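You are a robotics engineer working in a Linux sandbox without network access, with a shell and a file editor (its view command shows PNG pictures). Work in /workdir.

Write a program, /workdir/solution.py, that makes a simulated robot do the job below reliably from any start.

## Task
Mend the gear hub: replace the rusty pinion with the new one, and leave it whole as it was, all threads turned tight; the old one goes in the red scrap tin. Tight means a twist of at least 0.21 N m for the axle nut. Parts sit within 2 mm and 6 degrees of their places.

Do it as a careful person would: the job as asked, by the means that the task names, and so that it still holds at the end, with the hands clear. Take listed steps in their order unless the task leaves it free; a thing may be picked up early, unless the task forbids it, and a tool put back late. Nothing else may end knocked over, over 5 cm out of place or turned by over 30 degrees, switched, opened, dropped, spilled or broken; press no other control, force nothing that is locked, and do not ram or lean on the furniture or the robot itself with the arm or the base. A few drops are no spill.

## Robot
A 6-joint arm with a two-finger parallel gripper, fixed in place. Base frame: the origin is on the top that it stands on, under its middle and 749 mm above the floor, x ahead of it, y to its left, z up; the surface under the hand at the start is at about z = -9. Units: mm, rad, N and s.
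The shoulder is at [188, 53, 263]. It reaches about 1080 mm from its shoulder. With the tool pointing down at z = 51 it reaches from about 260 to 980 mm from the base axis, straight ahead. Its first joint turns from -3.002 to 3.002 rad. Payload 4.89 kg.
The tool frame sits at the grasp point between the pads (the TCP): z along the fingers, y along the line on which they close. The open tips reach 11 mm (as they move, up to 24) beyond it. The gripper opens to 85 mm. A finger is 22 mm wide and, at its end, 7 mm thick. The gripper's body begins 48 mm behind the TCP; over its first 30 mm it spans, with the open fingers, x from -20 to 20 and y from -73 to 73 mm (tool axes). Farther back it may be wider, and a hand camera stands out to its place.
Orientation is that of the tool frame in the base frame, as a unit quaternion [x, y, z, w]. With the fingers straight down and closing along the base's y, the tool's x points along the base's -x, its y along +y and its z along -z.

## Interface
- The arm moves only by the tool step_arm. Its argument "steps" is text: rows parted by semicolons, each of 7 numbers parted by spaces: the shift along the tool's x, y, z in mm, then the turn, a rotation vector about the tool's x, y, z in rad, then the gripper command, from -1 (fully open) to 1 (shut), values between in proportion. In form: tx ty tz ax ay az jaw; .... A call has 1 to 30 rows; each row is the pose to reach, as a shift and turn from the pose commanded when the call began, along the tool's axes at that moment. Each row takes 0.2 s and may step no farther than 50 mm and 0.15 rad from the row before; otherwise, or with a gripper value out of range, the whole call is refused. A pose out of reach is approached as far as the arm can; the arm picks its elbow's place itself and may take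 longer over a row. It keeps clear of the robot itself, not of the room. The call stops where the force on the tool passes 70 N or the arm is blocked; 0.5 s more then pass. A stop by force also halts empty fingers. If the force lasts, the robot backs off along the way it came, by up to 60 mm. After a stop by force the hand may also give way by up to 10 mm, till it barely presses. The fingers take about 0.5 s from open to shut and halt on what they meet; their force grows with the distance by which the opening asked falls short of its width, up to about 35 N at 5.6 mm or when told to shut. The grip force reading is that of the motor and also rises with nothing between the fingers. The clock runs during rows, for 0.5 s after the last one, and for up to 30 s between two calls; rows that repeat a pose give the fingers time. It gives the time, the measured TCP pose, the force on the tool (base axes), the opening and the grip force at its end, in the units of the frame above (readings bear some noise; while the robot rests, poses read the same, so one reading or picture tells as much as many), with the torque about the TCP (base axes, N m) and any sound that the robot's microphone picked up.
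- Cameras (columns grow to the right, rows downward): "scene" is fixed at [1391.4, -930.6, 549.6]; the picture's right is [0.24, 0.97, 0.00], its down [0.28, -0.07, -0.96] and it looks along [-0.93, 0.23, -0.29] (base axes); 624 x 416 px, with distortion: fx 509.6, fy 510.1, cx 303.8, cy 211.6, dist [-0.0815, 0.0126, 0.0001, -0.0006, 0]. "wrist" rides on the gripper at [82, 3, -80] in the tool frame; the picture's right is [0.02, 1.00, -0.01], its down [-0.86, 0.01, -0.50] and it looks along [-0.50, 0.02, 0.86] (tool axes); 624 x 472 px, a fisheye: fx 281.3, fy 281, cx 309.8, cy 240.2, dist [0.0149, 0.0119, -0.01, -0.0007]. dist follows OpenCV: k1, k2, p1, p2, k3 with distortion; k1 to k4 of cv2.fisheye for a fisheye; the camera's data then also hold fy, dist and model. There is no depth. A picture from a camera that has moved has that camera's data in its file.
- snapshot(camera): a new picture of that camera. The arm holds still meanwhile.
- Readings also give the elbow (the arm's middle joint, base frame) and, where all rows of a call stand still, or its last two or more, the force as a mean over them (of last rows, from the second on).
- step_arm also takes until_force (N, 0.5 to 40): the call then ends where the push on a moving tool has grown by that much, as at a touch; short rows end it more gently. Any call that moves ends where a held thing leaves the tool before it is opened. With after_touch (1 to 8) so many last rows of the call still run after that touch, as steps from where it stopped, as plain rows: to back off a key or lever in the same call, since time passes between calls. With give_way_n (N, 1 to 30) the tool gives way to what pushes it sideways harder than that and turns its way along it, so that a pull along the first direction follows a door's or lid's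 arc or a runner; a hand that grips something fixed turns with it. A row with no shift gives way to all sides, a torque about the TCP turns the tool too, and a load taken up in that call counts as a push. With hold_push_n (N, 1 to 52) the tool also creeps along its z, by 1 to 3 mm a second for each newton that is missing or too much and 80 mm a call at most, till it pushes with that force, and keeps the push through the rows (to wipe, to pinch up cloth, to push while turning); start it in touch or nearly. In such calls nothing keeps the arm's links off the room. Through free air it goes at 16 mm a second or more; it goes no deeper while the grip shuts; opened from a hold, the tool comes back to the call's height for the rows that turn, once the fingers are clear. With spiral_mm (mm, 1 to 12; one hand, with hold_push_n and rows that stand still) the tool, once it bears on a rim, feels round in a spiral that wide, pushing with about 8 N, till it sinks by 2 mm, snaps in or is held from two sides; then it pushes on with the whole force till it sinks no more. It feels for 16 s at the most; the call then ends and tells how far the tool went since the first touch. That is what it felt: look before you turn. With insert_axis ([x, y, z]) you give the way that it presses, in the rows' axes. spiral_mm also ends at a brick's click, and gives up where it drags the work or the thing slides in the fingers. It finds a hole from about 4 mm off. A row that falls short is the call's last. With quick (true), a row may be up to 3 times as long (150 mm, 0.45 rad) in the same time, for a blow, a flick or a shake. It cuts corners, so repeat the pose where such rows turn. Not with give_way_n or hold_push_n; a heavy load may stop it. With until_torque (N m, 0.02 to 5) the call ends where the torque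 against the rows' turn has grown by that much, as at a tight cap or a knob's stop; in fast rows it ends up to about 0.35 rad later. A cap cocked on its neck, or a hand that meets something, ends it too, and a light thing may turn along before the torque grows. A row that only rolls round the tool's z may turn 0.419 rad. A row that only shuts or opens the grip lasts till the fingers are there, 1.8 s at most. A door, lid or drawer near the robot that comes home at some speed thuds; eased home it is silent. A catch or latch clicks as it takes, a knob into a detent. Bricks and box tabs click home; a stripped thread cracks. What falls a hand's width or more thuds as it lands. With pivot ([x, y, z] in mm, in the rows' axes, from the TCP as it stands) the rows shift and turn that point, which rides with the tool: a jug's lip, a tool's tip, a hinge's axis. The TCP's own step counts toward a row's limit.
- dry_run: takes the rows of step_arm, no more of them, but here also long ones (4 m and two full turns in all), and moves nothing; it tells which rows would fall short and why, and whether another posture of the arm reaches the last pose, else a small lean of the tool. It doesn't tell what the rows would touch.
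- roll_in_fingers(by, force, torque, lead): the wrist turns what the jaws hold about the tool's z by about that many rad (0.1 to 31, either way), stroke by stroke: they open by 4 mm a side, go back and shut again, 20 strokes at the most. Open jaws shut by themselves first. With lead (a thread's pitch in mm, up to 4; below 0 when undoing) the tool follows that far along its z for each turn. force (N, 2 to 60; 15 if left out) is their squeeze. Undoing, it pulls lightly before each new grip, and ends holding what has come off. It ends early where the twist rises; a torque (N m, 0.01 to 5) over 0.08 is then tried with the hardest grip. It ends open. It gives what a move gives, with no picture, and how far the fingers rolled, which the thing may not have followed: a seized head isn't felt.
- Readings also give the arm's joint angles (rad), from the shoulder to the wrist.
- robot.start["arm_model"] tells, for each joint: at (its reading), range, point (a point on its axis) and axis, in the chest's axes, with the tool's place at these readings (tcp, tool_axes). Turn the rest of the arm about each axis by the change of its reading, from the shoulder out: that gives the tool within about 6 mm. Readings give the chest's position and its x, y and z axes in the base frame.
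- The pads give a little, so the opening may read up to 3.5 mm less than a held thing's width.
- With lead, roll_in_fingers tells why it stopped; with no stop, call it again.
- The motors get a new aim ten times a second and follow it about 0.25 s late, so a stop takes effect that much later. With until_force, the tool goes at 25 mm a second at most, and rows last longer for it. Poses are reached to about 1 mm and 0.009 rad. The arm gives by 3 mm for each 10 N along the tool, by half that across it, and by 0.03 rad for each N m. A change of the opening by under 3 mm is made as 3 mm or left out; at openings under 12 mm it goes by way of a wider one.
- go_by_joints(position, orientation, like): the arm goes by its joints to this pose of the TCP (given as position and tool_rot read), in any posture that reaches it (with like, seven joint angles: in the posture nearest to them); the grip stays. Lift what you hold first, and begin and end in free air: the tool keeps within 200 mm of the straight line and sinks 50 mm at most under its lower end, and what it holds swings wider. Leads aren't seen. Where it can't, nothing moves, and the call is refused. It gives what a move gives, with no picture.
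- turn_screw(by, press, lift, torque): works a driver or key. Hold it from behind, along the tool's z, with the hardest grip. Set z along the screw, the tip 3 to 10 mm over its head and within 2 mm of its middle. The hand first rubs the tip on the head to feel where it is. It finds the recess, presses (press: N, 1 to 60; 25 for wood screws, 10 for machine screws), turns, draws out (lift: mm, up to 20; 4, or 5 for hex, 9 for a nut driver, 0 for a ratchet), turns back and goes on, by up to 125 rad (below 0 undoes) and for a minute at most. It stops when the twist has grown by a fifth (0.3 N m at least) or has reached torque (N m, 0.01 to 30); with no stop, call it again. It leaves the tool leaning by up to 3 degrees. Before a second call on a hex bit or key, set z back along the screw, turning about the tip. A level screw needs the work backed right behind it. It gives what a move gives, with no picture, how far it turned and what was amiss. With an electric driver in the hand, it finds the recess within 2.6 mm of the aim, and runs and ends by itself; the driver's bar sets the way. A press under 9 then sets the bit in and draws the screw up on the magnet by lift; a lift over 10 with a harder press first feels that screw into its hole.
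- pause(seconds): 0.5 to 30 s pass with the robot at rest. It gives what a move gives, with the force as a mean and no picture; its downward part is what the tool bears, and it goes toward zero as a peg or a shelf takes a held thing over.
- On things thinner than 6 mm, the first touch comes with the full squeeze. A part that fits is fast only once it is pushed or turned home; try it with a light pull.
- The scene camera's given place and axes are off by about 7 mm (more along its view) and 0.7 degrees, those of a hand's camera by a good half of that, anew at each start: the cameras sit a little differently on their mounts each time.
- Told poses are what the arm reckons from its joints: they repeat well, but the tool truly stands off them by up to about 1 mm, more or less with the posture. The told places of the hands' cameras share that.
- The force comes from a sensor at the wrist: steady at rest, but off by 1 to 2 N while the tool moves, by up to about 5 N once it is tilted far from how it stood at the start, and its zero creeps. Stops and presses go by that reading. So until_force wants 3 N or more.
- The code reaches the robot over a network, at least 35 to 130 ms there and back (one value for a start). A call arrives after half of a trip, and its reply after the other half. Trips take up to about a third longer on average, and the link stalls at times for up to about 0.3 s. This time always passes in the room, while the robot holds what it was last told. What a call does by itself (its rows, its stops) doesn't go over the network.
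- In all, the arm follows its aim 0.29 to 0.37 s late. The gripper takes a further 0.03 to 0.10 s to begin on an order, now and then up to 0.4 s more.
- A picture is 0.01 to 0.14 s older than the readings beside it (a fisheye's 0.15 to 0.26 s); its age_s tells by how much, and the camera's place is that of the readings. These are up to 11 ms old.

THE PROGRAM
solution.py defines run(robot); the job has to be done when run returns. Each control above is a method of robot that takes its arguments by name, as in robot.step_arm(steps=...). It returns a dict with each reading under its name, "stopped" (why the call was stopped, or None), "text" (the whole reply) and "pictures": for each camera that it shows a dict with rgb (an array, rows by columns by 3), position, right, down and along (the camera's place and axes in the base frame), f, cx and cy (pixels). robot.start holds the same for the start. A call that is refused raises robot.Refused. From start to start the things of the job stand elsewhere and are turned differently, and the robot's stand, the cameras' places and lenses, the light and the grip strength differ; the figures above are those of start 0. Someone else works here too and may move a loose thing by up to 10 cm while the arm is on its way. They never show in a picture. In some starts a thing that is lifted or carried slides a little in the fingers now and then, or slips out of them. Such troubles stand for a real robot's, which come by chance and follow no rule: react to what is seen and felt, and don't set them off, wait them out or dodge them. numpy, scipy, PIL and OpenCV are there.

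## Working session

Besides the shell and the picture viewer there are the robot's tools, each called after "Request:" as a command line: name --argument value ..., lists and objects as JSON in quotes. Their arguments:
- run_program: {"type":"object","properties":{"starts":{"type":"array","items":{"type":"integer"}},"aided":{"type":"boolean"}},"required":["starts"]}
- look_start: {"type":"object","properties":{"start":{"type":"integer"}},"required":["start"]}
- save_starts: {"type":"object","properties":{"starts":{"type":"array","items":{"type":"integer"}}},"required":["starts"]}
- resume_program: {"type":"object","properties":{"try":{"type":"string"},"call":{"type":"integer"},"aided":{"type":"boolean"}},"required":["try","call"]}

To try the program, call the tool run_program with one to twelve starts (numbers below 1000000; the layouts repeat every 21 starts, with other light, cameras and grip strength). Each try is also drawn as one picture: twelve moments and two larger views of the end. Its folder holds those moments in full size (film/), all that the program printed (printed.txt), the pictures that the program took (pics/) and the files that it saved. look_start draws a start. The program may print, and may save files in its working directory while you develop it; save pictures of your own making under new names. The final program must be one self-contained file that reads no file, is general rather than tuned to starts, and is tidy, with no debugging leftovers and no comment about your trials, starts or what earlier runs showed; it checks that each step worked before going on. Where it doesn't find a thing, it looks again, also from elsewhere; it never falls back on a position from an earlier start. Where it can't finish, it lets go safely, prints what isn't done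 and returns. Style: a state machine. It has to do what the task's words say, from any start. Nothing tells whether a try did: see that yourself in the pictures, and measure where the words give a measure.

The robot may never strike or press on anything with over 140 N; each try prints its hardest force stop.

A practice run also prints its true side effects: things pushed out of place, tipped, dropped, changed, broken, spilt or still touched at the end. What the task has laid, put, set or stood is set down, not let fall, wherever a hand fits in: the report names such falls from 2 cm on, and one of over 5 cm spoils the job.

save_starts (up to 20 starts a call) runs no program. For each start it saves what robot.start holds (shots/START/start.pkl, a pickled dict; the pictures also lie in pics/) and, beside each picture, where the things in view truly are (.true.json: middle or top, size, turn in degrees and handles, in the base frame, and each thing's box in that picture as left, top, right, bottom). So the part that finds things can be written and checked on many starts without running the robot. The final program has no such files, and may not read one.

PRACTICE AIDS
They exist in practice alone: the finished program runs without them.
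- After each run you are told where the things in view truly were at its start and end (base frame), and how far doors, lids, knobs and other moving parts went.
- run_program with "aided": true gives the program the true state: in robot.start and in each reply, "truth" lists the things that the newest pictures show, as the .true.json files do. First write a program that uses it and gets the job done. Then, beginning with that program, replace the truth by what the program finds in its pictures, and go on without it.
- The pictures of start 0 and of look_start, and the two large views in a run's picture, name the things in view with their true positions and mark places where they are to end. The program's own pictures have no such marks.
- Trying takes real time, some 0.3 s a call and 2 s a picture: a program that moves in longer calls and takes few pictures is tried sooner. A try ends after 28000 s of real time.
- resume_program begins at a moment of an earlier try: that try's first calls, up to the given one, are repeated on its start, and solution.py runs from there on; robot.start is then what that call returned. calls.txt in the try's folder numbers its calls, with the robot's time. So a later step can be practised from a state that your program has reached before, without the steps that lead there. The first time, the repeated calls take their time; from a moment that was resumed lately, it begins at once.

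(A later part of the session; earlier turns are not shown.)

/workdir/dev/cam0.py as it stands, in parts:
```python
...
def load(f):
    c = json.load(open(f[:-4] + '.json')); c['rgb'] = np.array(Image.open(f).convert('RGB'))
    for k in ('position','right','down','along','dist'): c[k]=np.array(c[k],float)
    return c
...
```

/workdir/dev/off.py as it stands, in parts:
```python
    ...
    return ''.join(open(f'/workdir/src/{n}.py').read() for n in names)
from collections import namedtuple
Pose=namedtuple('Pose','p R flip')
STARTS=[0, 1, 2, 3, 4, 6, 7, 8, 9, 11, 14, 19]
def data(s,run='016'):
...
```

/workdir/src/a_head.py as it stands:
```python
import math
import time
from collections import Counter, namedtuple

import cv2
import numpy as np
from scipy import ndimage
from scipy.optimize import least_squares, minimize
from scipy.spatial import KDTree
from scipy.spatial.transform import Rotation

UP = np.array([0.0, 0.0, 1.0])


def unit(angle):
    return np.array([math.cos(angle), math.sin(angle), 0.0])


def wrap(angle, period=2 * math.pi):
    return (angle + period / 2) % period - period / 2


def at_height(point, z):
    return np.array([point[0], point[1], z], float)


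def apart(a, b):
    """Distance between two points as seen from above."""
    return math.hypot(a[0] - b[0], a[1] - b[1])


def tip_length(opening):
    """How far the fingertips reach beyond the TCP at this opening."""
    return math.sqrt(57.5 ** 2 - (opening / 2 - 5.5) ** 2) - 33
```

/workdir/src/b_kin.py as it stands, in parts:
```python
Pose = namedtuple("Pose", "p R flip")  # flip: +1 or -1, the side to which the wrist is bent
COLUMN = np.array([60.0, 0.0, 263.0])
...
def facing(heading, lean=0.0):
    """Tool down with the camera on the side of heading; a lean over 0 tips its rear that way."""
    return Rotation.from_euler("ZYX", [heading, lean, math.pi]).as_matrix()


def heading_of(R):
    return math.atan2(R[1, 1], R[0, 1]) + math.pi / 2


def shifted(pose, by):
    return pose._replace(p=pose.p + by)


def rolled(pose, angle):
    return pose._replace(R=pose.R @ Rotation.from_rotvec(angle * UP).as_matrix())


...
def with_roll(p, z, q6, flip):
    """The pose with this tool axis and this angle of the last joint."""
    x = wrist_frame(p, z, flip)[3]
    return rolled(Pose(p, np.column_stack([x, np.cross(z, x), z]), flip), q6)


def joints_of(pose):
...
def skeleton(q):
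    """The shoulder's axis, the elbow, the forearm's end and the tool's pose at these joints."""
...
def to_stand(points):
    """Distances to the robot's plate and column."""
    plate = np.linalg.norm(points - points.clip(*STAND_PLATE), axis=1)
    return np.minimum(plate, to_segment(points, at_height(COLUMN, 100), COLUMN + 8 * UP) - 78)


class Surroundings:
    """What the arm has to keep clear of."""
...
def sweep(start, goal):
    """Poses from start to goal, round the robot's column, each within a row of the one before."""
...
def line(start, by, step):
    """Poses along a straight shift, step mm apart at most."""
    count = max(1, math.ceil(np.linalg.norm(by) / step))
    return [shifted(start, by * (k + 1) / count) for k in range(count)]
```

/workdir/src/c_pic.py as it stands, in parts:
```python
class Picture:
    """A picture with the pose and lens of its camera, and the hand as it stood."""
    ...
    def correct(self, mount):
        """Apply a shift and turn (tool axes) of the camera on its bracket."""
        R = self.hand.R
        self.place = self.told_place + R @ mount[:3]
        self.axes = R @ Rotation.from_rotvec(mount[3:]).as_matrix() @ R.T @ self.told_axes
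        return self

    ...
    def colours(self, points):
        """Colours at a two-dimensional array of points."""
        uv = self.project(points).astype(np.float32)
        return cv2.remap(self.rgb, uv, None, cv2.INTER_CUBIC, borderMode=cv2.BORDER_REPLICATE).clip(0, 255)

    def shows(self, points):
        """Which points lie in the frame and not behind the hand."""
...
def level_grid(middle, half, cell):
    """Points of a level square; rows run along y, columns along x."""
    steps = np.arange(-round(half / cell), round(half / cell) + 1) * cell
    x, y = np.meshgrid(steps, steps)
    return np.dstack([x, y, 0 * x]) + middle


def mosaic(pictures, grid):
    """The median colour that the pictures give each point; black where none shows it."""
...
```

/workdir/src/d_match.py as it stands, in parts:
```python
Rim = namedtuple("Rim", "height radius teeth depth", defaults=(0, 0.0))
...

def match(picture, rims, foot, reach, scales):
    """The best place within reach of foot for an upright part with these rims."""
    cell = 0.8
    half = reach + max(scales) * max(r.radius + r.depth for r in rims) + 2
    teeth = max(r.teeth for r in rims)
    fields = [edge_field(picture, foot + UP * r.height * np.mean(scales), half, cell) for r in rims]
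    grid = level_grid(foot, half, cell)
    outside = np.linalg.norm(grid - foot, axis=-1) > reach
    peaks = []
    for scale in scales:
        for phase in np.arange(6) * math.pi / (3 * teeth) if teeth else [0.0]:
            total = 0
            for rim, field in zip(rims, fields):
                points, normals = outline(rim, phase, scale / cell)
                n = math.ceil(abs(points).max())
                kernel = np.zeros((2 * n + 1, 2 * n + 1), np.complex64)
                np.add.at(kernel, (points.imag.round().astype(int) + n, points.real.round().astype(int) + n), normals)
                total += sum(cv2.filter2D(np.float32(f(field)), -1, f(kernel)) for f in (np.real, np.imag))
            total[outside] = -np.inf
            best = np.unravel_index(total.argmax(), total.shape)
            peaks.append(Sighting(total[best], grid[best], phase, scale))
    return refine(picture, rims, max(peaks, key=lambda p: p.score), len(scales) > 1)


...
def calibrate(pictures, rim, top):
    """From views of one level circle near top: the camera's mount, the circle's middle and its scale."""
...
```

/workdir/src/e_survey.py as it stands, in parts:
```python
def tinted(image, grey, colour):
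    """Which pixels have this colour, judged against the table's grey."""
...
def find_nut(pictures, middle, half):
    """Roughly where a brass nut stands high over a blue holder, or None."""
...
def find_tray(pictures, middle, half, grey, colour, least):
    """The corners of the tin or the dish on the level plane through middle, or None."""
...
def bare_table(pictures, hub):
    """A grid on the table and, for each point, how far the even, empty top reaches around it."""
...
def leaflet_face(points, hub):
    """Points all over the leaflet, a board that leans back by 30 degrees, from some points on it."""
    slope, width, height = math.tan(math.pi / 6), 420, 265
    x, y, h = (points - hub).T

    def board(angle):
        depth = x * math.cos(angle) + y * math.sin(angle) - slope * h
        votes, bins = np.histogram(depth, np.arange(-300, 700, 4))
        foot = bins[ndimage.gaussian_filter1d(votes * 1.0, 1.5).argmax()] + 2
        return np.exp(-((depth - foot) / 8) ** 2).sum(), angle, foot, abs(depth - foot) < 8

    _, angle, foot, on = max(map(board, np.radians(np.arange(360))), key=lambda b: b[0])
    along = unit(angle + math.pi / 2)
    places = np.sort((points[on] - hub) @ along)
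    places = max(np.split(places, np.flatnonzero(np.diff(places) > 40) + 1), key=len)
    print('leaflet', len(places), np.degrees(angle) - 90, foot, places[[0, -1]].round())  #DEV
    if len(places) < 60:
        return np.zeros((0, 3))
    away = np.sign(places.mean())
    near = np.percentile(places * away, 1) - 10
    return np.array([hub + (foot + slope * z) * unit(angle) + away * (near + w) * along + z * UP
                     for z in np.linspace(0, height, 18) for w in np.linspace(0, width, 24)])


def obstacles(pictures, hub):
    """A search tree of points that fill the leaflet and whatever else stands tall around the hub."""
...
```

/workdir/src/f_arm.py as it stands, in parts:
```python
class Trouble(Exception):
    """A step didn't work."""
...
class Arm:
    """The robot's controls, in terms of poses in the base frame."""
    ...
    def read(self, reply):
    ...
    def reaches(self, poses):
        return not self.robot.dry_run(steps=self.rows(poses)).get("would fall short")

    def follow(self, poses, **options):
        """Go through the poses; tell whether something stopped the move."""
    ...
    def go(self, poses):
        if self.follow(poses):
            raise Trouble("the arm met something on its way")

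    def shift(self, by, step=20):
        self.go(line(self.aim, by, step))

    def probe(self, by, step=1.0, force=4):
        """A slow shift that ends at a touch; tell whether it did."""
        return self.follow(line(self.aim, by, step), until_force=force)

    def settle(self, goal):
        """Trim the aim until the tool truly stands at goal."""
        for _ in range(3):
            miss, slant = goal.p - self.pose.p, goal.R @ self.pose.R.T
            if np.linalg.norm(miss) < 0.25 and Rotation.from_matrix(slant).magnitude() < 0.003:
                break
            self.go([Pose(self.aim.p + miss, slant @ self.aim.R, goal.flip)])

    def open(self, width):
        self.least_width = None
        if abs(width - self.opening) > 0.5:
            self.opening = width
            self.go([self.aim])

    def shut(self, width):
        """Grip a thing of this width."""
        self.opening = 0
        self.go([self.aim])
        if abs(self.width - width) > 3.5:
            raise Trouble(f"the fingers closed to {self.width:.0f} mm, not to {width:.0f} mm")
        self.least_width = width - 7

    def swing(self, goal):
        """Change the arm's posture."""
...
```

View /tmp/a.png

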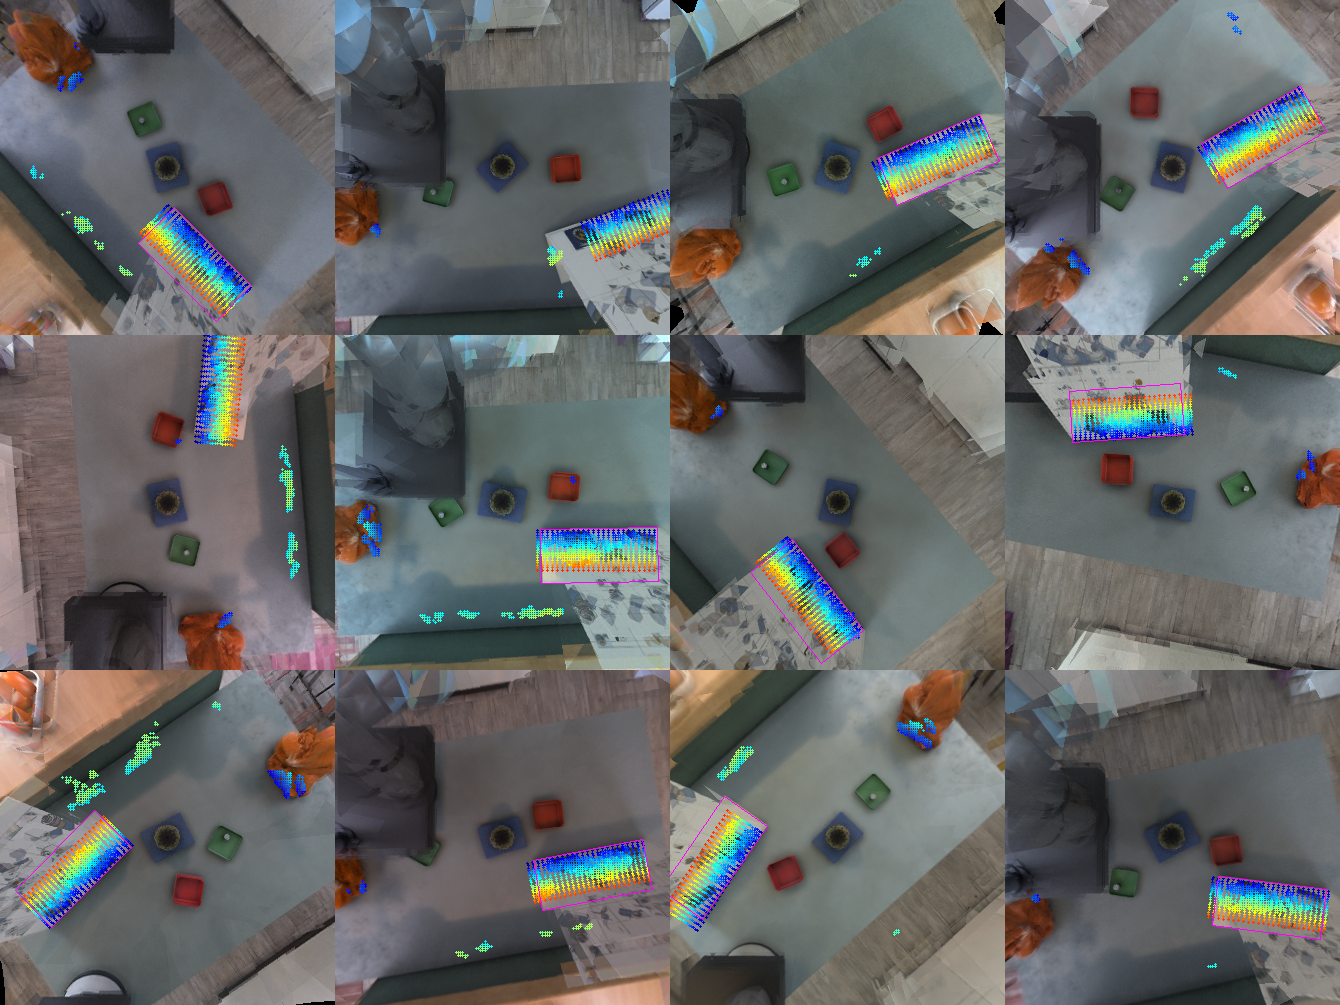

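```bash
cd /workdir/src; sed -i 's/np.diff(places) > 40/np.diff(places) > 120/' e_survey.py
python3 - <<'E'
s=open('/workdir/src/d_match.py').read()
s=s.replace('''def match(picture, rims, foot, reach, scales):
    """The best place within reach of foot for an upright part with these rims."""''','''def match(picture, rims, foot, reach, scales, taken=()):
    """The best place for an upright part with these rims, within reach of foot and off the taken posts."""''')
s=s.replace('''    peaks = []
''','''    for other, radius, _ in taken:
        outside |= np.linalg.norm((grid - other)[..., :2], axis=-1) < radius
    peaks = []
''')
open('/workdir/src/d_match.py','w').write(s)
s=open('/workdir/src/a_head.py').read()
s=s.replace('from collections import Counter, namedtuple\n','from collections import namedtuple\nfrom itertools import product\n')
open('/workdir/src/a_head.py','w').write(s)
E
cat > g_pilot.py <<'E'
HEADINGS = np.arange(12) * math.pi / 6
FLIPS = (1, -1)


class Pilot:
    """Chooses among poses and takes the arm there, clear of everything."""

    def __init__(self, arm):
        self.arm = arm
        self.world = Surroundings()
        self.load = []
        self.eye = arm.pose.R.T @ (arm.robot.start["pictures"]["wrist"]["position"] - arm.pose.p)

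    def room(self, poses, ignoring=()):
        return min(self.world.room(joints_of(pose), ignoring, self.load) for pose in poses)

    def ranked(self, options, ignoring=()):
        """Of options (penalty, poses), the lists of poses that are clear, the best first."""
        rated = []
        for penalty, poses in options:
            room = self.room(poses, ignoring)
            effort = 3 * abs(joints_of(poses[0])[5] - self.arm.roll) + 70 * (poses[0].flip != self.arm.pose.flip)
            if room > 4:
                rated.append((penalty + effort - 2 * min(room, 30), poses))
        if not rated:
            raise Trouble("no clear pose reaches the place")
        return [poses for _, poses in sorted(rated, key=lambda r: r[0])]

    def route(self, start, goal):
        """The lowest clear way, if need be farther out from the column."""
        wanted = min(14, self.room([start, goal]) - 3)
        for rise, out in sorted(product((0, 40, 90, 150, 220, 300), (0, 60, 130)), key=sum):
            z = max(start.p[2], goal.p[2]) + rise
            stops = [start]
            for end in (start, goal):
                away = at_height(end.p - COLUMN, 0)
                stops.append(end._replace(p=at_height(end.p + out * away / np.linalg.norm(away), z)))
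            poses = [pose for a, b in zip(stops, stops[1:] + [goal])
                     if not (np.allclose(a.p, b.p) and np.allclose(a.R, b.R)) for pose in sweep(a, b)] or [goal]
            if self.room(poses) >= wanted:
                return poses
        raise Trouble("no clear way leads to the place")

    def travel(self, goal):
        if goal.flip != self.arm.pose.flip:
            self.swing_wrist(goal)
        self.arm.go(self.route(self.arm.aim, goal))

    def swing_wrist(self, goal):
        """Bend the wrist to its other side, at a place with room for the swing."""
        swings = []
        for radius, azimuth, z, q6 in product((330, 400), np.arange(-1.5, 1.6, 0.25), (200, 235), (-1.57, 1.57)):
            before = with_roll(at_height(COLUMN + radius * unit(azimuth), z), -UP, q6, -goal.flip)
            way = np.linspace(joints_of(before), joints_of(before._replace(flip=goal.flip)), 13)
            rooms = [self.world.room(q, (), self.load) for q in way]
            if min(rooms) > 12:
                swings.append((min(rooms[2:-2] + [90]) - 0.1 * apart(before.p, self.arm.pose.p), before))
        if not swings:
            raise Trouble("no room to swing the wrist over")
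        before = max(swings, key=lambda s: s[0])[1]
        self.travel(before)
        self.arm.swing(before._replace(flip=goal.flip))

    def approach(self, options, ignoring=()):
        """Of options (penalty, [hover, goal]), go to the hover of the best; give its goal."""
        for hover, goal in self.ranked(options, ignoring)[:4]:
            self.travel(hover)
            if self.arm.reaches(line(hover, goal.p - hover.p, 25)):
                return goal
        raise Trouble("the arm can't reach the place")

    def views(self, point, distances):
        """Pictures of a point from above, one for each distance, each from another side."""
        used = []
        for distance in distances:
            options = []
            for flip, heading, lean, farther in product(FLIPS, HEADINGS, (0, -0.35, -0.7), (0, 30, 65)):
                R = facing(heading, lean)
                sight = R @ [-0.05, 0, 1] * (distance + farther)
                hidden = max(0, 30 - to_stand(np.linspace(point - sight, point, 12)).min())
                stale = sum(30 * max(0, 1 - abs(wrap(heading - h)) / 2) for h in used)
                options.append((2 * hidden + stale - 70 * lean + farther / 4, [Pose(point - sight - R @ self.eye, R, flip)]))
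            pose = self.ranked(options)[0][0]
            used.append(heading_of(pose.R))
            self.travel(pose)
            yield self.arm.picture()

    def look_round(self, middle, heights):
        """Pictures all round from above middle, one at each of the heights."""
        rolls = (np.arange(len(heights)) - (len(heights) - 1) / 2) * 2 * math.pi / len(heights)
        pictures = []
        for z, q6 in zip(heights, rolls * (1 if self.arm.roll < 0 else -1)):
            self.travel(with_roll(at_height(middle, z), -UP, q6, 1))
            pictures.append(self.arm.picture())
        return pictures


E
cat > h_job.py <<'E'
# Nominal sizes in mm, to be multiplied by the measured scale. seat: the height of the part's foot over
# the table when fitted; mouth: that at which it can first touch on its way there. The others count from
# its foot: tips, where the fingertips grip width; ledge, the face under the opened fingertips.
Kind = namedtuple("Kind", "seat mouth height radius width tips ledge rims")
NUT = Kind(101, 121, 12.3, 15.5, 29.4, 3.5, 0, [Rim(12.3, 15.17), Rim(12.3, 4.7)])
SPROCKET = Kind(90, 103, 11, 35, 33.6, 4.7, 3, [Rim(3, 33, 18, 2.4), Rim(11, 11)])
CARRIER = Kind(75, 121, 26, 22, 20.4, 17, 15, [Rim(15, 21.7), Rim(26, 10.2), Rim(26, 5)])
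SHELL = Kind(30, 66, 52, 45, 44.8, 40, 35, [Rim(33, 44.7), Rim(52, 15.2), Rim(52, 22)])
RING = Kind(37, 106, 37, 33.5, 28.8, 26, 23, [Rim(23, 32.7), Rim(37, 14.3), Rim(37, 5)])
PINION = Kind(37, 53, 16, 10, 19.4, 4.5, 0, [Rim(16, 9.2, 12, 1.0), Rim(16, 3.0)])
BARE_PLATE = [Rim(37, 32.5), Rim(30, 39.5)]
AXLE_TOP, SEAT_CIRCLE = 121.0, 19.8
FLOORS = {"green": 4.0, "red": 3.5, "blue": 14.0}

PINION_LEAN = 0.19  # keeps the gripper's body off the axle
PITCH, STROKE, TIGHT = 1.0, 5.8, 0.34
SURE = 0.38


class Part:
    """One loose part: its sizes, where it stands and how it is turned."""

    def __init__(self, name, kind, scale, on_hub=True):
        self.name, self.kind, self.on_hub = name, kind, on_hub
        self.size = Kind(*scale * np.array(kind[:-1]), kind.rims)
        self.period = 2 * math.pi / max(1, kind.rims[0].teeth)
        self.rest = self.size.seat
        self.foot = None
        self.turn = self.home = 0.0


# How a part sits in the hand: its foot in the tool's frame, the lean of the tool
# at which it is upright, and its turn less the tool's heading.
Hold = namedtuple("Hold", "foot lean turn")


class Job:
    """The state machine: each state is a method that returns the next one."""

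    def __init__(self, robot):
        self.robot = robot
        self.arm = Arm(robot)
        self.pilot = Pilot(self.arm)
        self.posts = self.pilot.world.posts
        self.hub = self.scale = self.grey = self.bare = self.tin = self.tray = None
        self.nut_top = self.seat_angle = self.hold = None
        self.survey, self.stack, self.plan = [], [], []
        self.setbacks = 0

    def run(self):
        state = self.find_hub
        while state:
            dev_state(self, state)  #DEV
            try:
                state = state()
            except (Trouble, self.robot.Refused) as trouble:
                print(f"{state.__name__}: {trouble}")
                self.setbacks += 1
                if self.setbacks > 8:
                    state = self.give_up
                else:
                    state = self.search if isinstance(trouble, Slipped) else self.back_off

    @property
    def part(self):
        return self.plan[0][0]

    def step_done(self):
        self.plan.pop(0)
        self.setbacks = 0
        return self.locate if self.plan else self.leave

    # States: getting to know the place

    def find_hub(self):
        arm, pilot = self.arm, self.pilot
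        arm.open(85)
        pictures = pilot.look_round(arm.aim.p, [360] * 3)
        self.nut_top = find_nut(pictures, arm.pose.p, 750)
        if self.nut_top is None:
            scene = Picture(self.robot.snapshot(camera="scene")["pictures"]["scene"])
            self.nut_top = find_nut([scene], COLUMN, 950)
        if self.nut_top is None:
            pilot.travel(with_roll(at_height(COLUMN + 420 * unit(self.setbacks % 3 - 1), 380), -UP, 0, 1))
            raise Trouble("the hub isn't in sight")
        return self.look_over_table

    def look_over_table(self):
        self.survey = self.pilot.look_round(self.nut_top, [350, 400] * 4)
        self.nut_top = find_nut(self.survey, self.nut_top, 200)
        if self.nut_top is None or apart(self.nut_top, self.arm.pose.p) > 45:
            raise Trouble("the hub isn't under the hand")
        self.grey = np.median(mosaic(self.survey, level_grid(at_height(self.nut_top, 0), 220, 10)), axis=(0, 1))
        return self.measure_hub

    def measure_hub(self):
        """Calibrate the camera on the nut's top, and feel how high the nut and the axle are."""
        arm = self.arm
        arm.open(60)
        close = self.pilot.look_round(self.nut_top, [self.nut_top[2] + 58] * 3)
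        arm.shift(-75 * arm.aim.R[:, 0])
        found = calibrate(self.survey + close + [arm.picture()], NUT.rims[0], self.nut_top)
        if found is None:
            raise Trouble("the views of the nut don't agree")
        arm.mount, top, self.scale = found
        arm.open(0)
        arm.shift(top + 50 * UP - arm.aim.p)
        axle = self.feel(top + 7.5 * UP, 13)
        arm.open(14)
        nut = self.feel(at_height(top, axle - 7), 5)
        arm.mount[2] += top[2] - nut
        self.hub = at_height(top, axle - AXLE_TOP * self.scale)
        self.nut_top = at_height(top, nut)
        print('hub', self.hub, 'scale', self.scale, 'nut', nut, 'mount', arm.mount)  #DEV
        self.rise()
        return self.make_plan

    def make_plan(self):
        survey = [picture.correct(self.arm.mount) for picture in self.survey]
        self.bare = bare_table(survey, self.hub)
        self.pilot.world.table = self.hub[2]
        self.pilot.world.fixed = obstacles(survey, self.hub)
        self.move_hub(self.hub)
        tin = find_tray(survey, self.hub + 18 * UP, 600, self.grey, "red", 0.25)
        dish = find_tray(survey, self.hub + 8 * UP, 600, self.grey, "green", 0.05)
        self.tin = self.seek_tray("red", 0.25, tin)
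        self.stack = [Part(name, kind, self.scale) for name, kind in
                      (("nut", NUT), ("sprocket", SPROCKET), ("carrier", CARRIER), ("shell", SHELL), ("gear ring", RING))]
        self.stack[0].rest = self.nut_top[2] - self.hub[2] - self.stack[0].size.height
        old, new = Part("rusty pinion", PINION, self.scale), Part("new pinion", PINION, self.scale, on_hub=False)
        new.foot = self.seek_tray("green", 0.05, dish) + FLOORS["green"] * UP
        self.reserve(new.foot, 125)
        self.plan = ([(part, "table") for part in self.stack] + [(old, "tin")]
                     + [(part, "hub") for part in [new] + self.stack[::-1]])
        return self.locate

    # States: taking a part

    def locate(self):
        part = self.part
        self.arm.open(self.gape())
        if not part.on_hub:
            self.see_loose()
        else:
            self.see_hub()
            part.foot = self.seat(part.rest)
        return self.grasp

    def grasp(self):
        arm, part = self.arm, self.part
        goal = self.pilot.approach(self.grasps(), (part.name, "hub" if apart(part.foot, self.hub) < 100 else None))
        back = (arm.aim.p - goal.p) / np.linalg.norm(arm.aim.p - goal.p)
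        ready = shifted(goal, back * (part.size.height - part.size.tips + 6))
        touched = arm.probe(ready.p - arm.aim.p, 5, 8)
        if not touched:
            arm.settle(ready)
            touched = arm.probe(goal.p - ready.p, 2, 5)
        if touched:
            early = (arm.pose.p - goal.p) @ back
            if early > 6 and not (part.on_hub and part.size.ledge):
                raise Trouble(f"the fingers met something beside the {part.name}")
            goal = shifted(goal, back * (early + 2))
            if part.size.ledge:
                part.foot[2] = goal.p[2] - tip_length(part.size.width) - 2 - part.size.ledge
        arm.settle(goal)
        arm.shut(part.size.width)
        self.take_hold()
        return self.unscrew if part.on_hub and part.kind is NUT else self.lift

    def unscrew(self):
        arm, part = self.arm, self.part
        for _ in range(14):
            self.regrip_nut(STROKE / 2)
            arm.go(self.stroke(-STROKE))
            gripped, unloaded = arm.pose.p[2], arm.lift
            part.rest = min(self.held_foot()[2] - self.hub[2], part.size.seat + 7)
            arm.shift(2.5 * UP, 1.3)
            if arm.pose.p[2] - gripped > 1.4 and unloaded - arm.lift < 3:
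                return self.lift
            arm.shift(-2.5 * UP)
        raise Trouble("the nut doesn't come off")

    def lift(self):
        arm, (part, goal) = self.arm, self.plan[0]
        if not part.on_hub:
            arm.shift(-55 * arm.aim.R[:, 2], 12)
        elif arm.probe(6 * UP, 1.5, 12) or arm.probe(self.headway() * UP, 5, 20):
            arm.probe((part.foot[2] - self.held_foot()[2]) * UP, 2, 8)
            self.let_go()
            raise Trouble(f"the {part.name} sticks on the hub")
        part.on_hub = False
        if goal == "tin":
            return self.scrap
        fit_to_mount = part.kind is not PINION or abs(abs(self.hold.lean) - PINION_LEAN) < 0.05
        return self.fit if goal == "hub" and fit_to_mount else self.park

    # States: putting it down

    def park(self):
        """Stand the part on a free piece of the table, for later or for a better grip."""
        part, goal = self.plan[0]
        spot = self.free_spot()
        picture = next(self.pilot.views(spot, [200]))
        around = level_grid(spot, part.size.radius + 15, 2)
        if any((tinted(picture.colours(around), self.grey, c) * picture.shows(around)).mean() > 0.03 for c in ("red", "green")):
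            self.reserve(spot, 30)
            raise Trouble("something has been put on the free place")
        self.set_down(self.placings(spot, HEADINGS, [self.hold.lean]))
        self.posts[part.name] = (part.foot, part.size.radius, part.size.height)
        return self.step_done() if goal == "table" else self.locate

    def scrap(self):
        self.see_tin()
        self.set_down(self.placings(self.tin + FLOORS["red"] * UP, HEADINGS, [self.hold.lean, -0.2, -0.5]))
        self.see_tin()
        if apart(self.part.foot, self.tin) > 35:
            raise Trouble("the rusty pinion isn't in the tin")
        self.posts["tin"] = (self.tin, 55, 30)
        return self.step_done()

    def fit(self):
        arm, part = self.arm, self.part
        if self.has_slid(self.see_hub()):
            raise Trouble(f"the {part.name} has slid in the fingers")
        goal = self.pilot.approach(self.fittings(), ["hub"])
        ready = shifted(goal, (part.size.mouth + 4 - part.rest) * UP)
        if not arm.probe(ready.p - arm.aim.p, 5, 6):
            arm.settle(ready)
        for _ in range(3):
            arm.probe((goal.p[2] - 3 - arm.pose.p[2]) * UP, 1.5, 4.5)
            if arm.pose.p[2] - goal.p[2] < 3:
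                return self.tighten if part.kind is NUT else self.check_seat
            arm.follow([arm.aim] * 2, hold_push_n=8, spiral_mm=3.5, insert_axis=list(-arm.aim.R[2]))
        raise Trouble(f"the {part.name} doesn't go on")

    def check_seat(self):
        arm, part = self.arm, self.part
        self.let_go()
        part.on_hub = True
        if part.kind is PINION:
            self.rise()
            self.see_hub()
            seated = abs(wrap(part.turn - part.home, part.period)) < math.radians(4)
        else:
            ledge = self.seat(part.size.seat + part.size.ledge)
            seated = self.feel(at_height(arm.aim.p, ledge[2]), 4) < ledge[2] + 1.5
            self.rise()
        if not seated:
            raise Trouble(f"the {part.name} doesn't sit right")
        return self.step_done()

    def tighten(self):
        arm, part = self.arm, self.part
        part.on_hub = True
        for _ in range(16):
            part.rest = max(self.held_foot()[2] - self.hub[2], part.size.seat)
            idle = self.regrip_nut(-STROKE / 2)
            arm.shift(-1.2 * UP)
            if arm.follow(self.stroke(STROKE), until_torque=0.1):
                while arm.twist - idle < TIGHT and arm.roll < STROKE / 2:
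                    arm.go(self.stroke(0.07))
            if arm.twist - idle >= TIGHT:
                return self.check_nut
        raise Trouble("the nut doesn't get tight")

    def check_nut(self):
        part = self.part
        self.let_go()
        self.rise()
        self.arm.open(14)
        part.rest = self.feel(self.seat(part.size.seat + part.size.height), 8) - self.hub[2] - part.size.height
        self.rise()
        if part.rest > part.size.seat + 1.8:
            raise Trouble("the nut is tight, but not down")
        return self.step_done()

    def leave(self):
        self.arm.shift(60 * UP)
        print("The hub is mended: new pinion in, nut tight, the rusty pinion in the tin.")

    # States: after trouble

    def back_off(self):
        if self.hold and self.part.on_hub:
            self.let_go()
        if self.plan and not self.hold:
            self.arm.open(self.gape())
        self.rise()
        if self.hold:
            return self.scrap if self.plan[0][1] == "tin" else self.park
        return self.locate if self.plan else None if self.stack else self.find_hub

    def search(self):
        """A part has slipped: it is back on the hub if it was over its seat and is seen there."""
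        part = self.part
        self.let_go()
        over_seat = apart(part.foot, self.seat(0)) < 15
        part.foot[2] = self.hub[2]
        part.on_hub = False
        self.rise()
        if over_seat:
            picture = next(self.pilot.views(self.hub + 100 * UP, [150]))
            part.on_hub = match(picture, part.kind.rims[:1], self.seat(part.rest), 6, [self.scale]).score > SURE
        return self.locate

    def give_up(self):
        for last_act in (self.park if self.hold and not self.part.on_hub else None, self.let_go if self.hold else None, self.rise):
            try:
                if last_act:
                    last_act()
            except (Trouble, self.robot.Refused) as trouble:
                print(trouble)
        print("Not done:", "; ".join(f"{part.name} to the {goal}" for part, goal in self.plan) or "the whole job")

    # Looking

    def move_hub(self, place):
        self.hub = at_height(place, self.hub[2])
        self.posts["hub"] = (self.hub, SHELL.radius * self.scale, AXLE_TOP * self.scale)
        self.reserve(self.hub, 105)

    def seat(self, height):
        """The point at this height over the table on the axis where the present part belongs."""
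        aside = SEAT_CIRCLE * self.scale * unit(self.seat_angle) if self.part.kind is PINION else 0
        return self.hub + aside + height * UP

    def sight(self, rims, foot, height, taken=()):
        """Find a part near foot, looking from farther off if need be, and then see it from straight above."""
        for _ in range(3):
            for picture in self.pilot.views(at_height(foot, self.hub[2] + height), [150, 190, 250, 250, 250]):
                reach = 0.9 * (picture.place[2] - foot[2])
                seen = match(picture, rims, foot, reach, [self.scale], taken)
                dev_seen(self, picture, rims, foot, seen)  #DEV
                if seen.score > SURE:
                    break
            else:
                break
            if apart(seen.foot, foot) < 15 and picture.place[2] - self.hub[2] - height < 240:
                return seen, picture
            foot = seen.foot
        raise Trouble("the thing looked for isn't in sight")

    def see_hub(self):
        """Find the hub's axis by its uppermost part; give the picture."""
        top = next((part for part in self.stack if part.on_hub), None)
        if top is None:
            seen, picture = self.sight(BARE_PLATE, self.hub, 100)
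            self.move_hub(seen.foot)
            self.see_pinions(picture)
            return picture
        rims = [rim for rim in top.kind.rims if rim.radius > 8]
        seen, picture = self.sight(rims, self.hub + top.rest * UP, 100)
        self.move_hub(seen.foot)
        if top.kind is SPROCKET:
            top.turn = seen.phase
            top.home = seen.phase if top.foot is None else top.home
        return picture

    def see_pinions(self, picture):
        """Find the three seats; the first time, tell the rusty pinion by its colour."""
        part, level = self.part, self.hub + PINION.seat * self.scale * UP
        if part.kind is not PINION:
            return
        first = match(picture, PINION.rims, level, 26, [self.scale], [(level, 14, 0)]).foot - level
        angles = math.atan2(first[1], first[0]) + np.arange(3) * 2 * math.pi / 3
        seats = [level + SEAT_CIRCLE * self.scale * unit(angle) for angle in angles]
        seen = [match(picture, PINION.rims, seat, 2, [self.scale]) for seat in seats]
        faces = np.array([[seat + part.size.height * UP + 5.5 * unit(h) for h in HEADINGS] for seat in seats])
        red, _, blue = np.median(picture.colours(faces), axis=1).T + 5
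        print('seats', np.degrees(angles), [round(s.score, 2) for s in seen], [np.degrees(s.phase % part.period).round(1) for s in seen], [(s.foot - t)[:2] for s, t in zip(seen, seats)], red / blue)  #DEV
        if self.seat_angle is None:
            worn = np.argmax(red / blue)
            if (red / blue)[worn] < 1.25 * np.median(red / blue):
                raise Trouble("no pinion looks rusty")
        else:
            worn = np.argmin(abs(wrap(angles - self.seat_angle)))
        sound = seen[:worn] + seen[worn + 1:]
        if min(s.score for s in sound) < 0.25:
            raise Trouble("the sound pinions aren't seen")
        opposite = level - (sound[0].foot + sound[1].foot) / 2
        across = sound[0].foot - sound[1].foot
        self.seat_angle = angles[worn] + wrap(math.atan2(across[0], -across[1]) - angles[worn], math.pi)
        part.home = sound[0].phase + wrap(sound[1].phase - sound[0].phase, part.period) / 2
        if part.on_hub:
            part.turn = seen[worn].phase
            if seen[worn].score < 0.25:
                raise Trouble(f"the {part.name} isn't seen on its seat")

    def see_loose(self):
        part = self.part
        others = [post for name, post in self.posts.items() if name != part.name]
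        seen, picture = self.sight(part.kind.rims, part.foot, part.size.height + 15, others)
        around = np.array([[seen.foot + (part.size.radius + 6) * unit(h) for h in HEADINGS]])
        under = next((c for c in FLOORS if tinted(picture.colours(around), self.grey, c).mean() > 0.5), None)
        floor = self.hub[2] + FLOORS.get(under, 0)
        if abs(floor - seen.foot[2]) > 1:
            seen = match(picture, part.kind.rims, at_height(seen.foot, floor), 10, [self.scale])
        part.foot = seen.foot
        self.tray = find_tray([picture], part.foot + 8 * UP, 130, self.grey, under, 0.1) if under in ("green", "red") else None
        self.posts[part.name] = (part.foot, part.size.radius, part.size.height)
        if part.kind.rims[0].teeth:
            part.turn = seen.phase

    def seek_tray(self, colour, least, corners=None):
        """The middle of the tin or the dish: from its corners, or else from a look all round the hub."""
        for heading in HEADINGS[::2]:
            if corners is not None:
                break
            place = self.hub + 240 * unit(heading)
            try:
                corners = find_tray(list(self.pilot.views(place, [320])), place + 12 * UP, 350, self.grey, colour, least)
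            except Trouble as trouble:
                if isinstance(trouble, Slipped):
                    raise
        if corners is None:
            raise Trouble(f"nothing {colour} is in sight")
        return at_height(corners.mean(0), self.hub[2])

    def see_tin(self):
        for _ in range(3):
            for picture in self.pilot.views(self.tin, [250, 320, 320]):
                corners = find_tray([picture], self.tin + 25 * UP, 260, self.grey, "red", 0.25)
                if corners is not None:
                    break
            before, self.tin = self.tin, self.seek_tray("red", 0.25, corners)
            if apart(before, self.tin) < 15:
                break
        self.reserve(self.tin, 75)

    def has_slid(self, picture):
        seen = match(picture, self.part.kind.rims, self.held_foot(), 8, [self.scale])
        print('in hand', self.part.name, round(seen.score, 2), self.arm.pose.R.T @ (seen.foot - self.held_foot()), np.degrees(wrap(seen.phase - self.hold.turn - heading_of(self.arm.pose.R), self.part.period)).round(1))  #DEV
        return apart(seen.foot, self.held_foot()) > 2.5

    # Choosing poses

    def reserve(self, place, radius):
        """Keep parts from being stood down around this place."""
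        grid, free = self.bare
        np.minimum(free, np.linalg.norm((grid - place)[..., :2], axis=-1) - radius, out=free)

    def free_spot(self):
        grid, free = (a[::6, ::6] for a in self.bare)
        spare = free - self.part.size.radius - 20
        for foot, radius, _ in self.posts.values():
            spare = np.minimum(spare, np.linalg.norm((grid - foot)[..., :2], axis=-1) - radius - self.part.size.radius - 45)
        spots = grid[spare > 0]
        cost = np.linalg.norm(spots - self.hub, axis=1) - np.minimum(free[spare > 0], 80)
        for spot in spots[np.argsort(cost)]:
            rooms = [self.pilot.room([Pose(spot + 28 * UP, facing(h), self.arm.pose.flip)]) for h in HEADINGS[::2]]
            if np.median(rooms) > 28:
                return spot
        raise Trouble("no free place on the table")

    def gape(self):
        return self.part.size.width + (8 if self.part.kind is PINION else 11)

    def grasps(self):
        """The ways to take the present part, as options for the pilot."""
        part = self.part
        if part.kind is not PINION:
            ways = [(0, heading, 0) for heading in HEADINGS]
        elif part.on_hub:
            ways = self.ways_to_seat(HEADINGS + self.seat_angle, [PINION_LEAN, -PINION_LEAN])
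        else:
            aligned = HEADINGS + self.seat_angle + part.turn - part.home
            ways = [(0, heading, self.seat_lean()) for heading in aligned]
            ways += [(30 - 30 * lean, heading, lean) for heading in np.r_[aligned, aligned + math.pi / 12]
                     for lean in (-0.35, -0.55, -0.75, -0.9)]
        for (penalty, heading, lean), flip in product(ways, FLIPS):
            R = facing(heading, lean)
            tips = part.foot + UP * max(part.size.tips, 2.5 + 11 * abs(math.sin(lean))) - 6 * math.sin(lean) * unit(heading)
            goal = Pose(tips - tip_length(part.size.width) * R[:, 2], R, flip)
            if part.on_hub:
                yield penalty, [shifted(goal, (self.clear_height() - tips[2]) * UP), goal]
                continue
            if self.tray is not None:
                corners = [tips + R @ [x, y * (self.gape() / 2 + 7), 0] for x in (-11, 11) for y in (-1, 1)]
                penalty += 8 * max(0, 6 - min(cv2.pointPolygonTest(self.tray, tuple(c[:2]), True) for c in corners))
            if part.period > math.pi:
                at_hub = Pose(self.hub + 120 * UP, facing(heading + part.home - part.turn), flip)
                penalty += 100 * (abs(joints_of(at_hub)[5]) > 2.7)
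            yield penalty, [shifted(goal, -(part.size.height - part.size.tips + 45) * R[:, 2]), goal]

    def ways_to_seat(self, headings, leans):
        """Of these, (penalty, heading, lean) that tip the gripper away from the axle at the pinion's seat."""
        ways = [(abs(wrap(heading - self.seat_angle + math.pi * (lean < 0))), heading, lean)
                for heading, lean in product(headings, leans)]
        return [(60 * askew + 25 * (lean < 0), heading, lean) for askew, heading, lean in ways if askew < 0.28]

    def seat_lean(self):
        """The lean with which the arm best gets at the pinion's seat."""
        ways = self.ways_to_seat(HEADINGS + self.seat_angle, [PINION_LEAN, -PINION_LEAN])
        place = self.seat(self.part.size.seat + 28)
        pose = self.pilot.ranked([(penalty, [Pose(place, facing(heading, lean), flip)])
                                  for (penalty, heading, lean), flip in product(ways, FLIPS)], ["hub"])[0][0]
        return math.asin(-pose.R[2, 0])

    def placings(self, foot, headings, leans):
        """The ways to bring the held part's foot to this place."""
        for heading, lean, flip in product(headings, leans, FLIPS):
            R = facing(heading, lean)
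            goal = Pose(foot - R @ self.hold.foot, R, flip)
            yield 80 * abs(lean - self.hold.lean), [shifted(goal, 50 * UP), goal]

    def fittings(self):
        """The ways to bring the held part on its seat, turned as it was."""
        part, hold = self.part, self.hold
        headings = part.home - hold.turn + np.arange(0, 6.28, part.period)
        if part.kind is PINION:
            ways = self.ways_to_seat(headings, [hold.lean])
        else:
            ways = [(0, heading, hold.lean) for heading in (HEADINGS if part.kind is NUT else headings)]
        seat = self.seat(part.rest)
        for penalty, heading, lean in ways:
            for _, (_, goal) in self.placings(seat, [heading], [lean]):
                yield penalty, [shifted(goal, (self.clear_height() - seat[2]) * UP), goal]

    # Handling

    def clear_height(self):
        return self.hub[2] + AXLE_TOP * self.scale + 18

    def held_foot(self):
        return self.arm.pose.p + self.arm.pose.R @ self.hold.foot

    def headway(self):
        """How far the hand has to rise to be clear of the table's things, or near the hub of its axle."""
        pose = self.arm.pose
        lowest = self.held_foot() if self.hold else pose.p + 24 * pose.R[:, 2]
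        if self.hub is None:
            return 170 - lowest[2]
        return (self.clear_height() if apart(lowest, self.hub) < 100 else self.hub[2] + 70) - lowest[2]

    def rise(self):
        if self.headway() > 1 and self.arm.probe(self.headway() * UP, 5, 20) and self.hold:
            self.part.on_hub = apart(self.held_foot(), self.seat(0)) < 10
            self.let_go()
            raise Trouble(f"the {self.part.name} is caught")

    def feel(self, point, doubt):
        """The height of the face near this point, found with the fingertips."""
        arm = self.arm
        above = arm.aim._replace(p=point + (doubt + tip_length(arm.opening)) * UP)
        if not arm.probe(above.p - arm.aim.p, 4, 5):
            arm.settle(above)
            if not arm.probe(-(2 * doubt + 2) * UP):
                raise Trouble("the fingers feel nothing where a face should be")
        height = arm.pose.p[2] - tip_length(arm.opening)
        print('felt', round(height - point[2], 2))  #DEV
        arm.shift(4 * UP)
        return height

    def take_hold(self):
        part, pose = self.part, self.arm.pose
        foot = pose.R.T @ (part.foot - pose.p) * [1, 0, 1]
        self.hold = Hold(foot, math.asin(-pose.R[2, 0]), part.turn - heading_of(pose.R))
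        self.pilot.load = [foot + pose.R.T @ unit(h) * part.size.radius for h in HEADINGS[::2]]
        self.posts.pop(part.name, None)

    def let_go(self):
        part = self.part
        if self.hold:
            part.foot, part.turn = self.held_foot(), self.hold.turn + heading_of(self.arm.pose.R)
        self.hold, self.pilot.load = None, []
        self.arm.open(self.gape())

    def set_down(self, placings):
        arm = self.arm
        goal = self.pilot.approach(placings)
        if not arm.probe(goal.p + 10 * UP - arm.aim.p, 5, 6) and not arm.probe(-17 * UP, 1.2):
            raise Trouble("nothing takes the part's weight")
        if arm.pose.p[2] - goal.p[2] > 15:
            raise Trouble("something is in the way")
        print('down', round(arm.pose.p[2] - goal.p[2], 2))  #DEV
        self.let_go()
        self.part.foot[2] = self.hub[2]
        arm.shift(self.headway() * UP)

    def stroke(self, angle):
        """Poses that turn the nut by this angle, above 0 down its thread."""
        shares = np.linspace(0, 1, math.ceil(abs(angle) / 0.41) + 1)[1:]
        return [shifted(rolled(self.arm.aim, angle * t), -UP * PITCH * angle * t / (2 * math.pi)) for t in shares]

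    def regrip_nut(self, roll):
        """Let the nut go and take it again with the last joint at roll; give the twist read with open fingers."""
        arm, part = self.arm, self.part
        self.let_go()
        part.foot = self.seat(part.rest)
        goal = with_roll(part.foot + (part.size.tips + tip_length(part.size.width)) * UP, -UP, roll, arm.pose.flip)
        back = roll - joints_of(arm.aim)[5]
        arm.go([rolled(goal, -back)])
        arm.go([rolled(arm.aim, angle) for angle in np.linspace(0, back, math.ceil(abs(back) / 0.41) + 1)[1:]])
        arm.settle(goal)
        idle = arm.twist
        arm.shut(part.size.width)
        self.take_hold()
        return idle


def run(robot):
    Job(robot).run()
E
cat > z_dev.py <<'E'


import pickle, traceback
np.set_printoptions(suppress=True, precision=2, linewidth=220)
DEV = dict(pics=[], state='', truth={}, seen=[], n=0)
NAMES = {'nut': 'axle nut', 'sprocket': 'sprocket', 'carrier': 'sprocket carrier', 'shell': 'hub shell', 'gear ring': 'gear ring', 'rusty pinion': 'rusty pinion', 'new pinion': 'new pinion'}
def dev_move(a, n, options):
    r = a.reply
    o = options if isinstance(options, str) else ','.join(k[:7] + '=%s' % v for k, v in options.items() if k != 'insert_axis')
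    print('    . %.0f n%d %s p%s e%s h%.0f F%s T%s w%s q6 %.2f %s' % (r['clock'], n, o, a.pose.p, (a.pose.p - a.aim.p).round(1), math.degrees(wrap(heading_of(a.pose.R))), r['wrist_force'], r['torque'][2], r['width'], a.roll, (r['stopped'] or '')[:60] + (' SHORT ' + r['text'][r['text'].find('out of reach'):][:200] if 'out of reach' in r['text'] else '')), *[l for l in r['text'].split('\n') if l.startswith(('sound', 'heard', 'the tool went'))])
def dev_picture(a, picture, reply):
    t = reply.get('truth') or []
    if isinstance(t, dict): t = t.get('things', t)
    t = {x['name']: x for x in t}
    DEV['truth'] = t
    DEV['pics'].append(dict(state=DEV['state'], cam={k: v for k, v in picture.lens.items() if k != 'rgb'}, png=cv2.imencode('.png', picture.lens['rgb'])[1], hand=tuple(a.pose), w=a.width, mount=a.mount.copy(), truth=t))
    job = DEV['job']
    if job.hold:
        DEV['pics'][-1]['held'] = (job.part.name, job.held_foot())
        x = t.get(NAMES[job.part.name])
        if x: print('  true in hand', a.pose.R.T @ (at_height(x['centre'], x['foot_top_z'][0]) - job.held_foot()), 'tilt', x['tilt'], 'yaw', x['yaw'])
def dev_state(job, state):
    DEV['job'] = job
    DEV['state'] = state.__name__ + (' ' + job.part.name if job.plan else '')
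    print('==', DEV['state'])
def dev_seen(job, picture, rims, foot, seen):
    DEV['seen'].append((len(DEV['pics']) - 1, [tuple(r) for r in rims], foot.copy(), tuple(seen)))
    near = [(apart(x['centre'], seen.foot), n, x) for n, x in DEV['truth'].items() if 'centre' in x and 'yaw' in x]
    near = [(n, (seen.foot - at_height(x['centre'], x['foot_top_z'][0])).round(1).tolist(), x['yaw'], x['tilt']) for d, n, x in near if d < 8 and abs(x['foot_top_z'][0] - seen.foot[2]) < 6]
    print('  seen %.2f' % seen.score, 'moved', (seen.foot - foot)[:2], 'phase %.1f' % math.degrees(seen.phase), 'pic', len(DEV['pics']) - 1, near)
def run(robot):
    job = Job(robot)
    try:
        job.run()
    except Exception:
        print(traceback.format_exc())
    pickle.dump(dict(pics=DEV['pics'], seen=DEV['seen'], scale=job.scale, hub=job.hub, grey=job.grey), open('dev.pkl', 'wb'))
E
cat > build.sh <<'E'
#!/bin/bash
cd /workdir/src
F="a_head.py b_kin.py c_pic.py d_match.py e_survey.py f_arm.py g_pilot.py h_job.py"
if [ "$1" = dev ]; then shift; cat $F z_dev.py "$@" > ../solution.py; else cat $F | grep -v '#DEV' > ../solution.py; fi
python3 -m pyflakes ../solution.py 2>/dev/null; python3 -m py_compile ../solution.py; wc -l ../solution.py
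E
chmod +x build.sh; ./build.sh dev
cd ..; python3 - <<'E'
exec(open('/workdir/solution.py').read())
st=pickle.load(open('/workdir/shots/0/start.pkl','rb'))
R=facing(0.7,0.19); print(R, heading_of(R), math.asin(-R[2,0]))
for f in (1,-1):
    P=Pose(np.array([300,-200,100.]),R,f); q=joints_of(P); t=skeleton(q)[3]; print(q,abs(t.p-P.p).max(),abs(t.R-R).max(), abs(with_roll(P.p,R[:,2],q[5],f).R-R).max())
print(joints_of(Pose(np.array(st['position']),Rotation.from_quat(st['tool_rot']).as_matrix(),1)),st['joint angles'])
t=time.time(); [Surroundings().room(joints_of(P)) for _ in range(100)]; print((time.time()-t)*10,'ms')
E
```

```text
1320 ../solution.py
[[ 0.75  0.64 -0.14]
 [ 0.63 -0.76 -0.12]
 [-0.19  0.   -0.98]] 0.7 0.18999999999999997
[-0.98  0.05  2.63  2.71  1.76  1.46] 5.684341886080802e-14 1.3877787807814457e-16 2.220446049250313e-16
[-0.98  0.39  2.12 -0.61 -1.76 -1.68] 5.684341886080802e-14 2.220446049250313e-16 2.220446049250313e-16
[-1.18  0.02  1.83  1.85  1.57 -1.18] [-1.18, 0.017, 0.0, 1.833, 1.85, 1.571, -1.18]
0.22237539291381836 ms
```

```bash
cd /workdir && cat build.sh && wc -l src/* && cat src/a_head.py src/b_kin.py src/f_arm.py
```

```text
cat: build.sh: No such file or directory
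```

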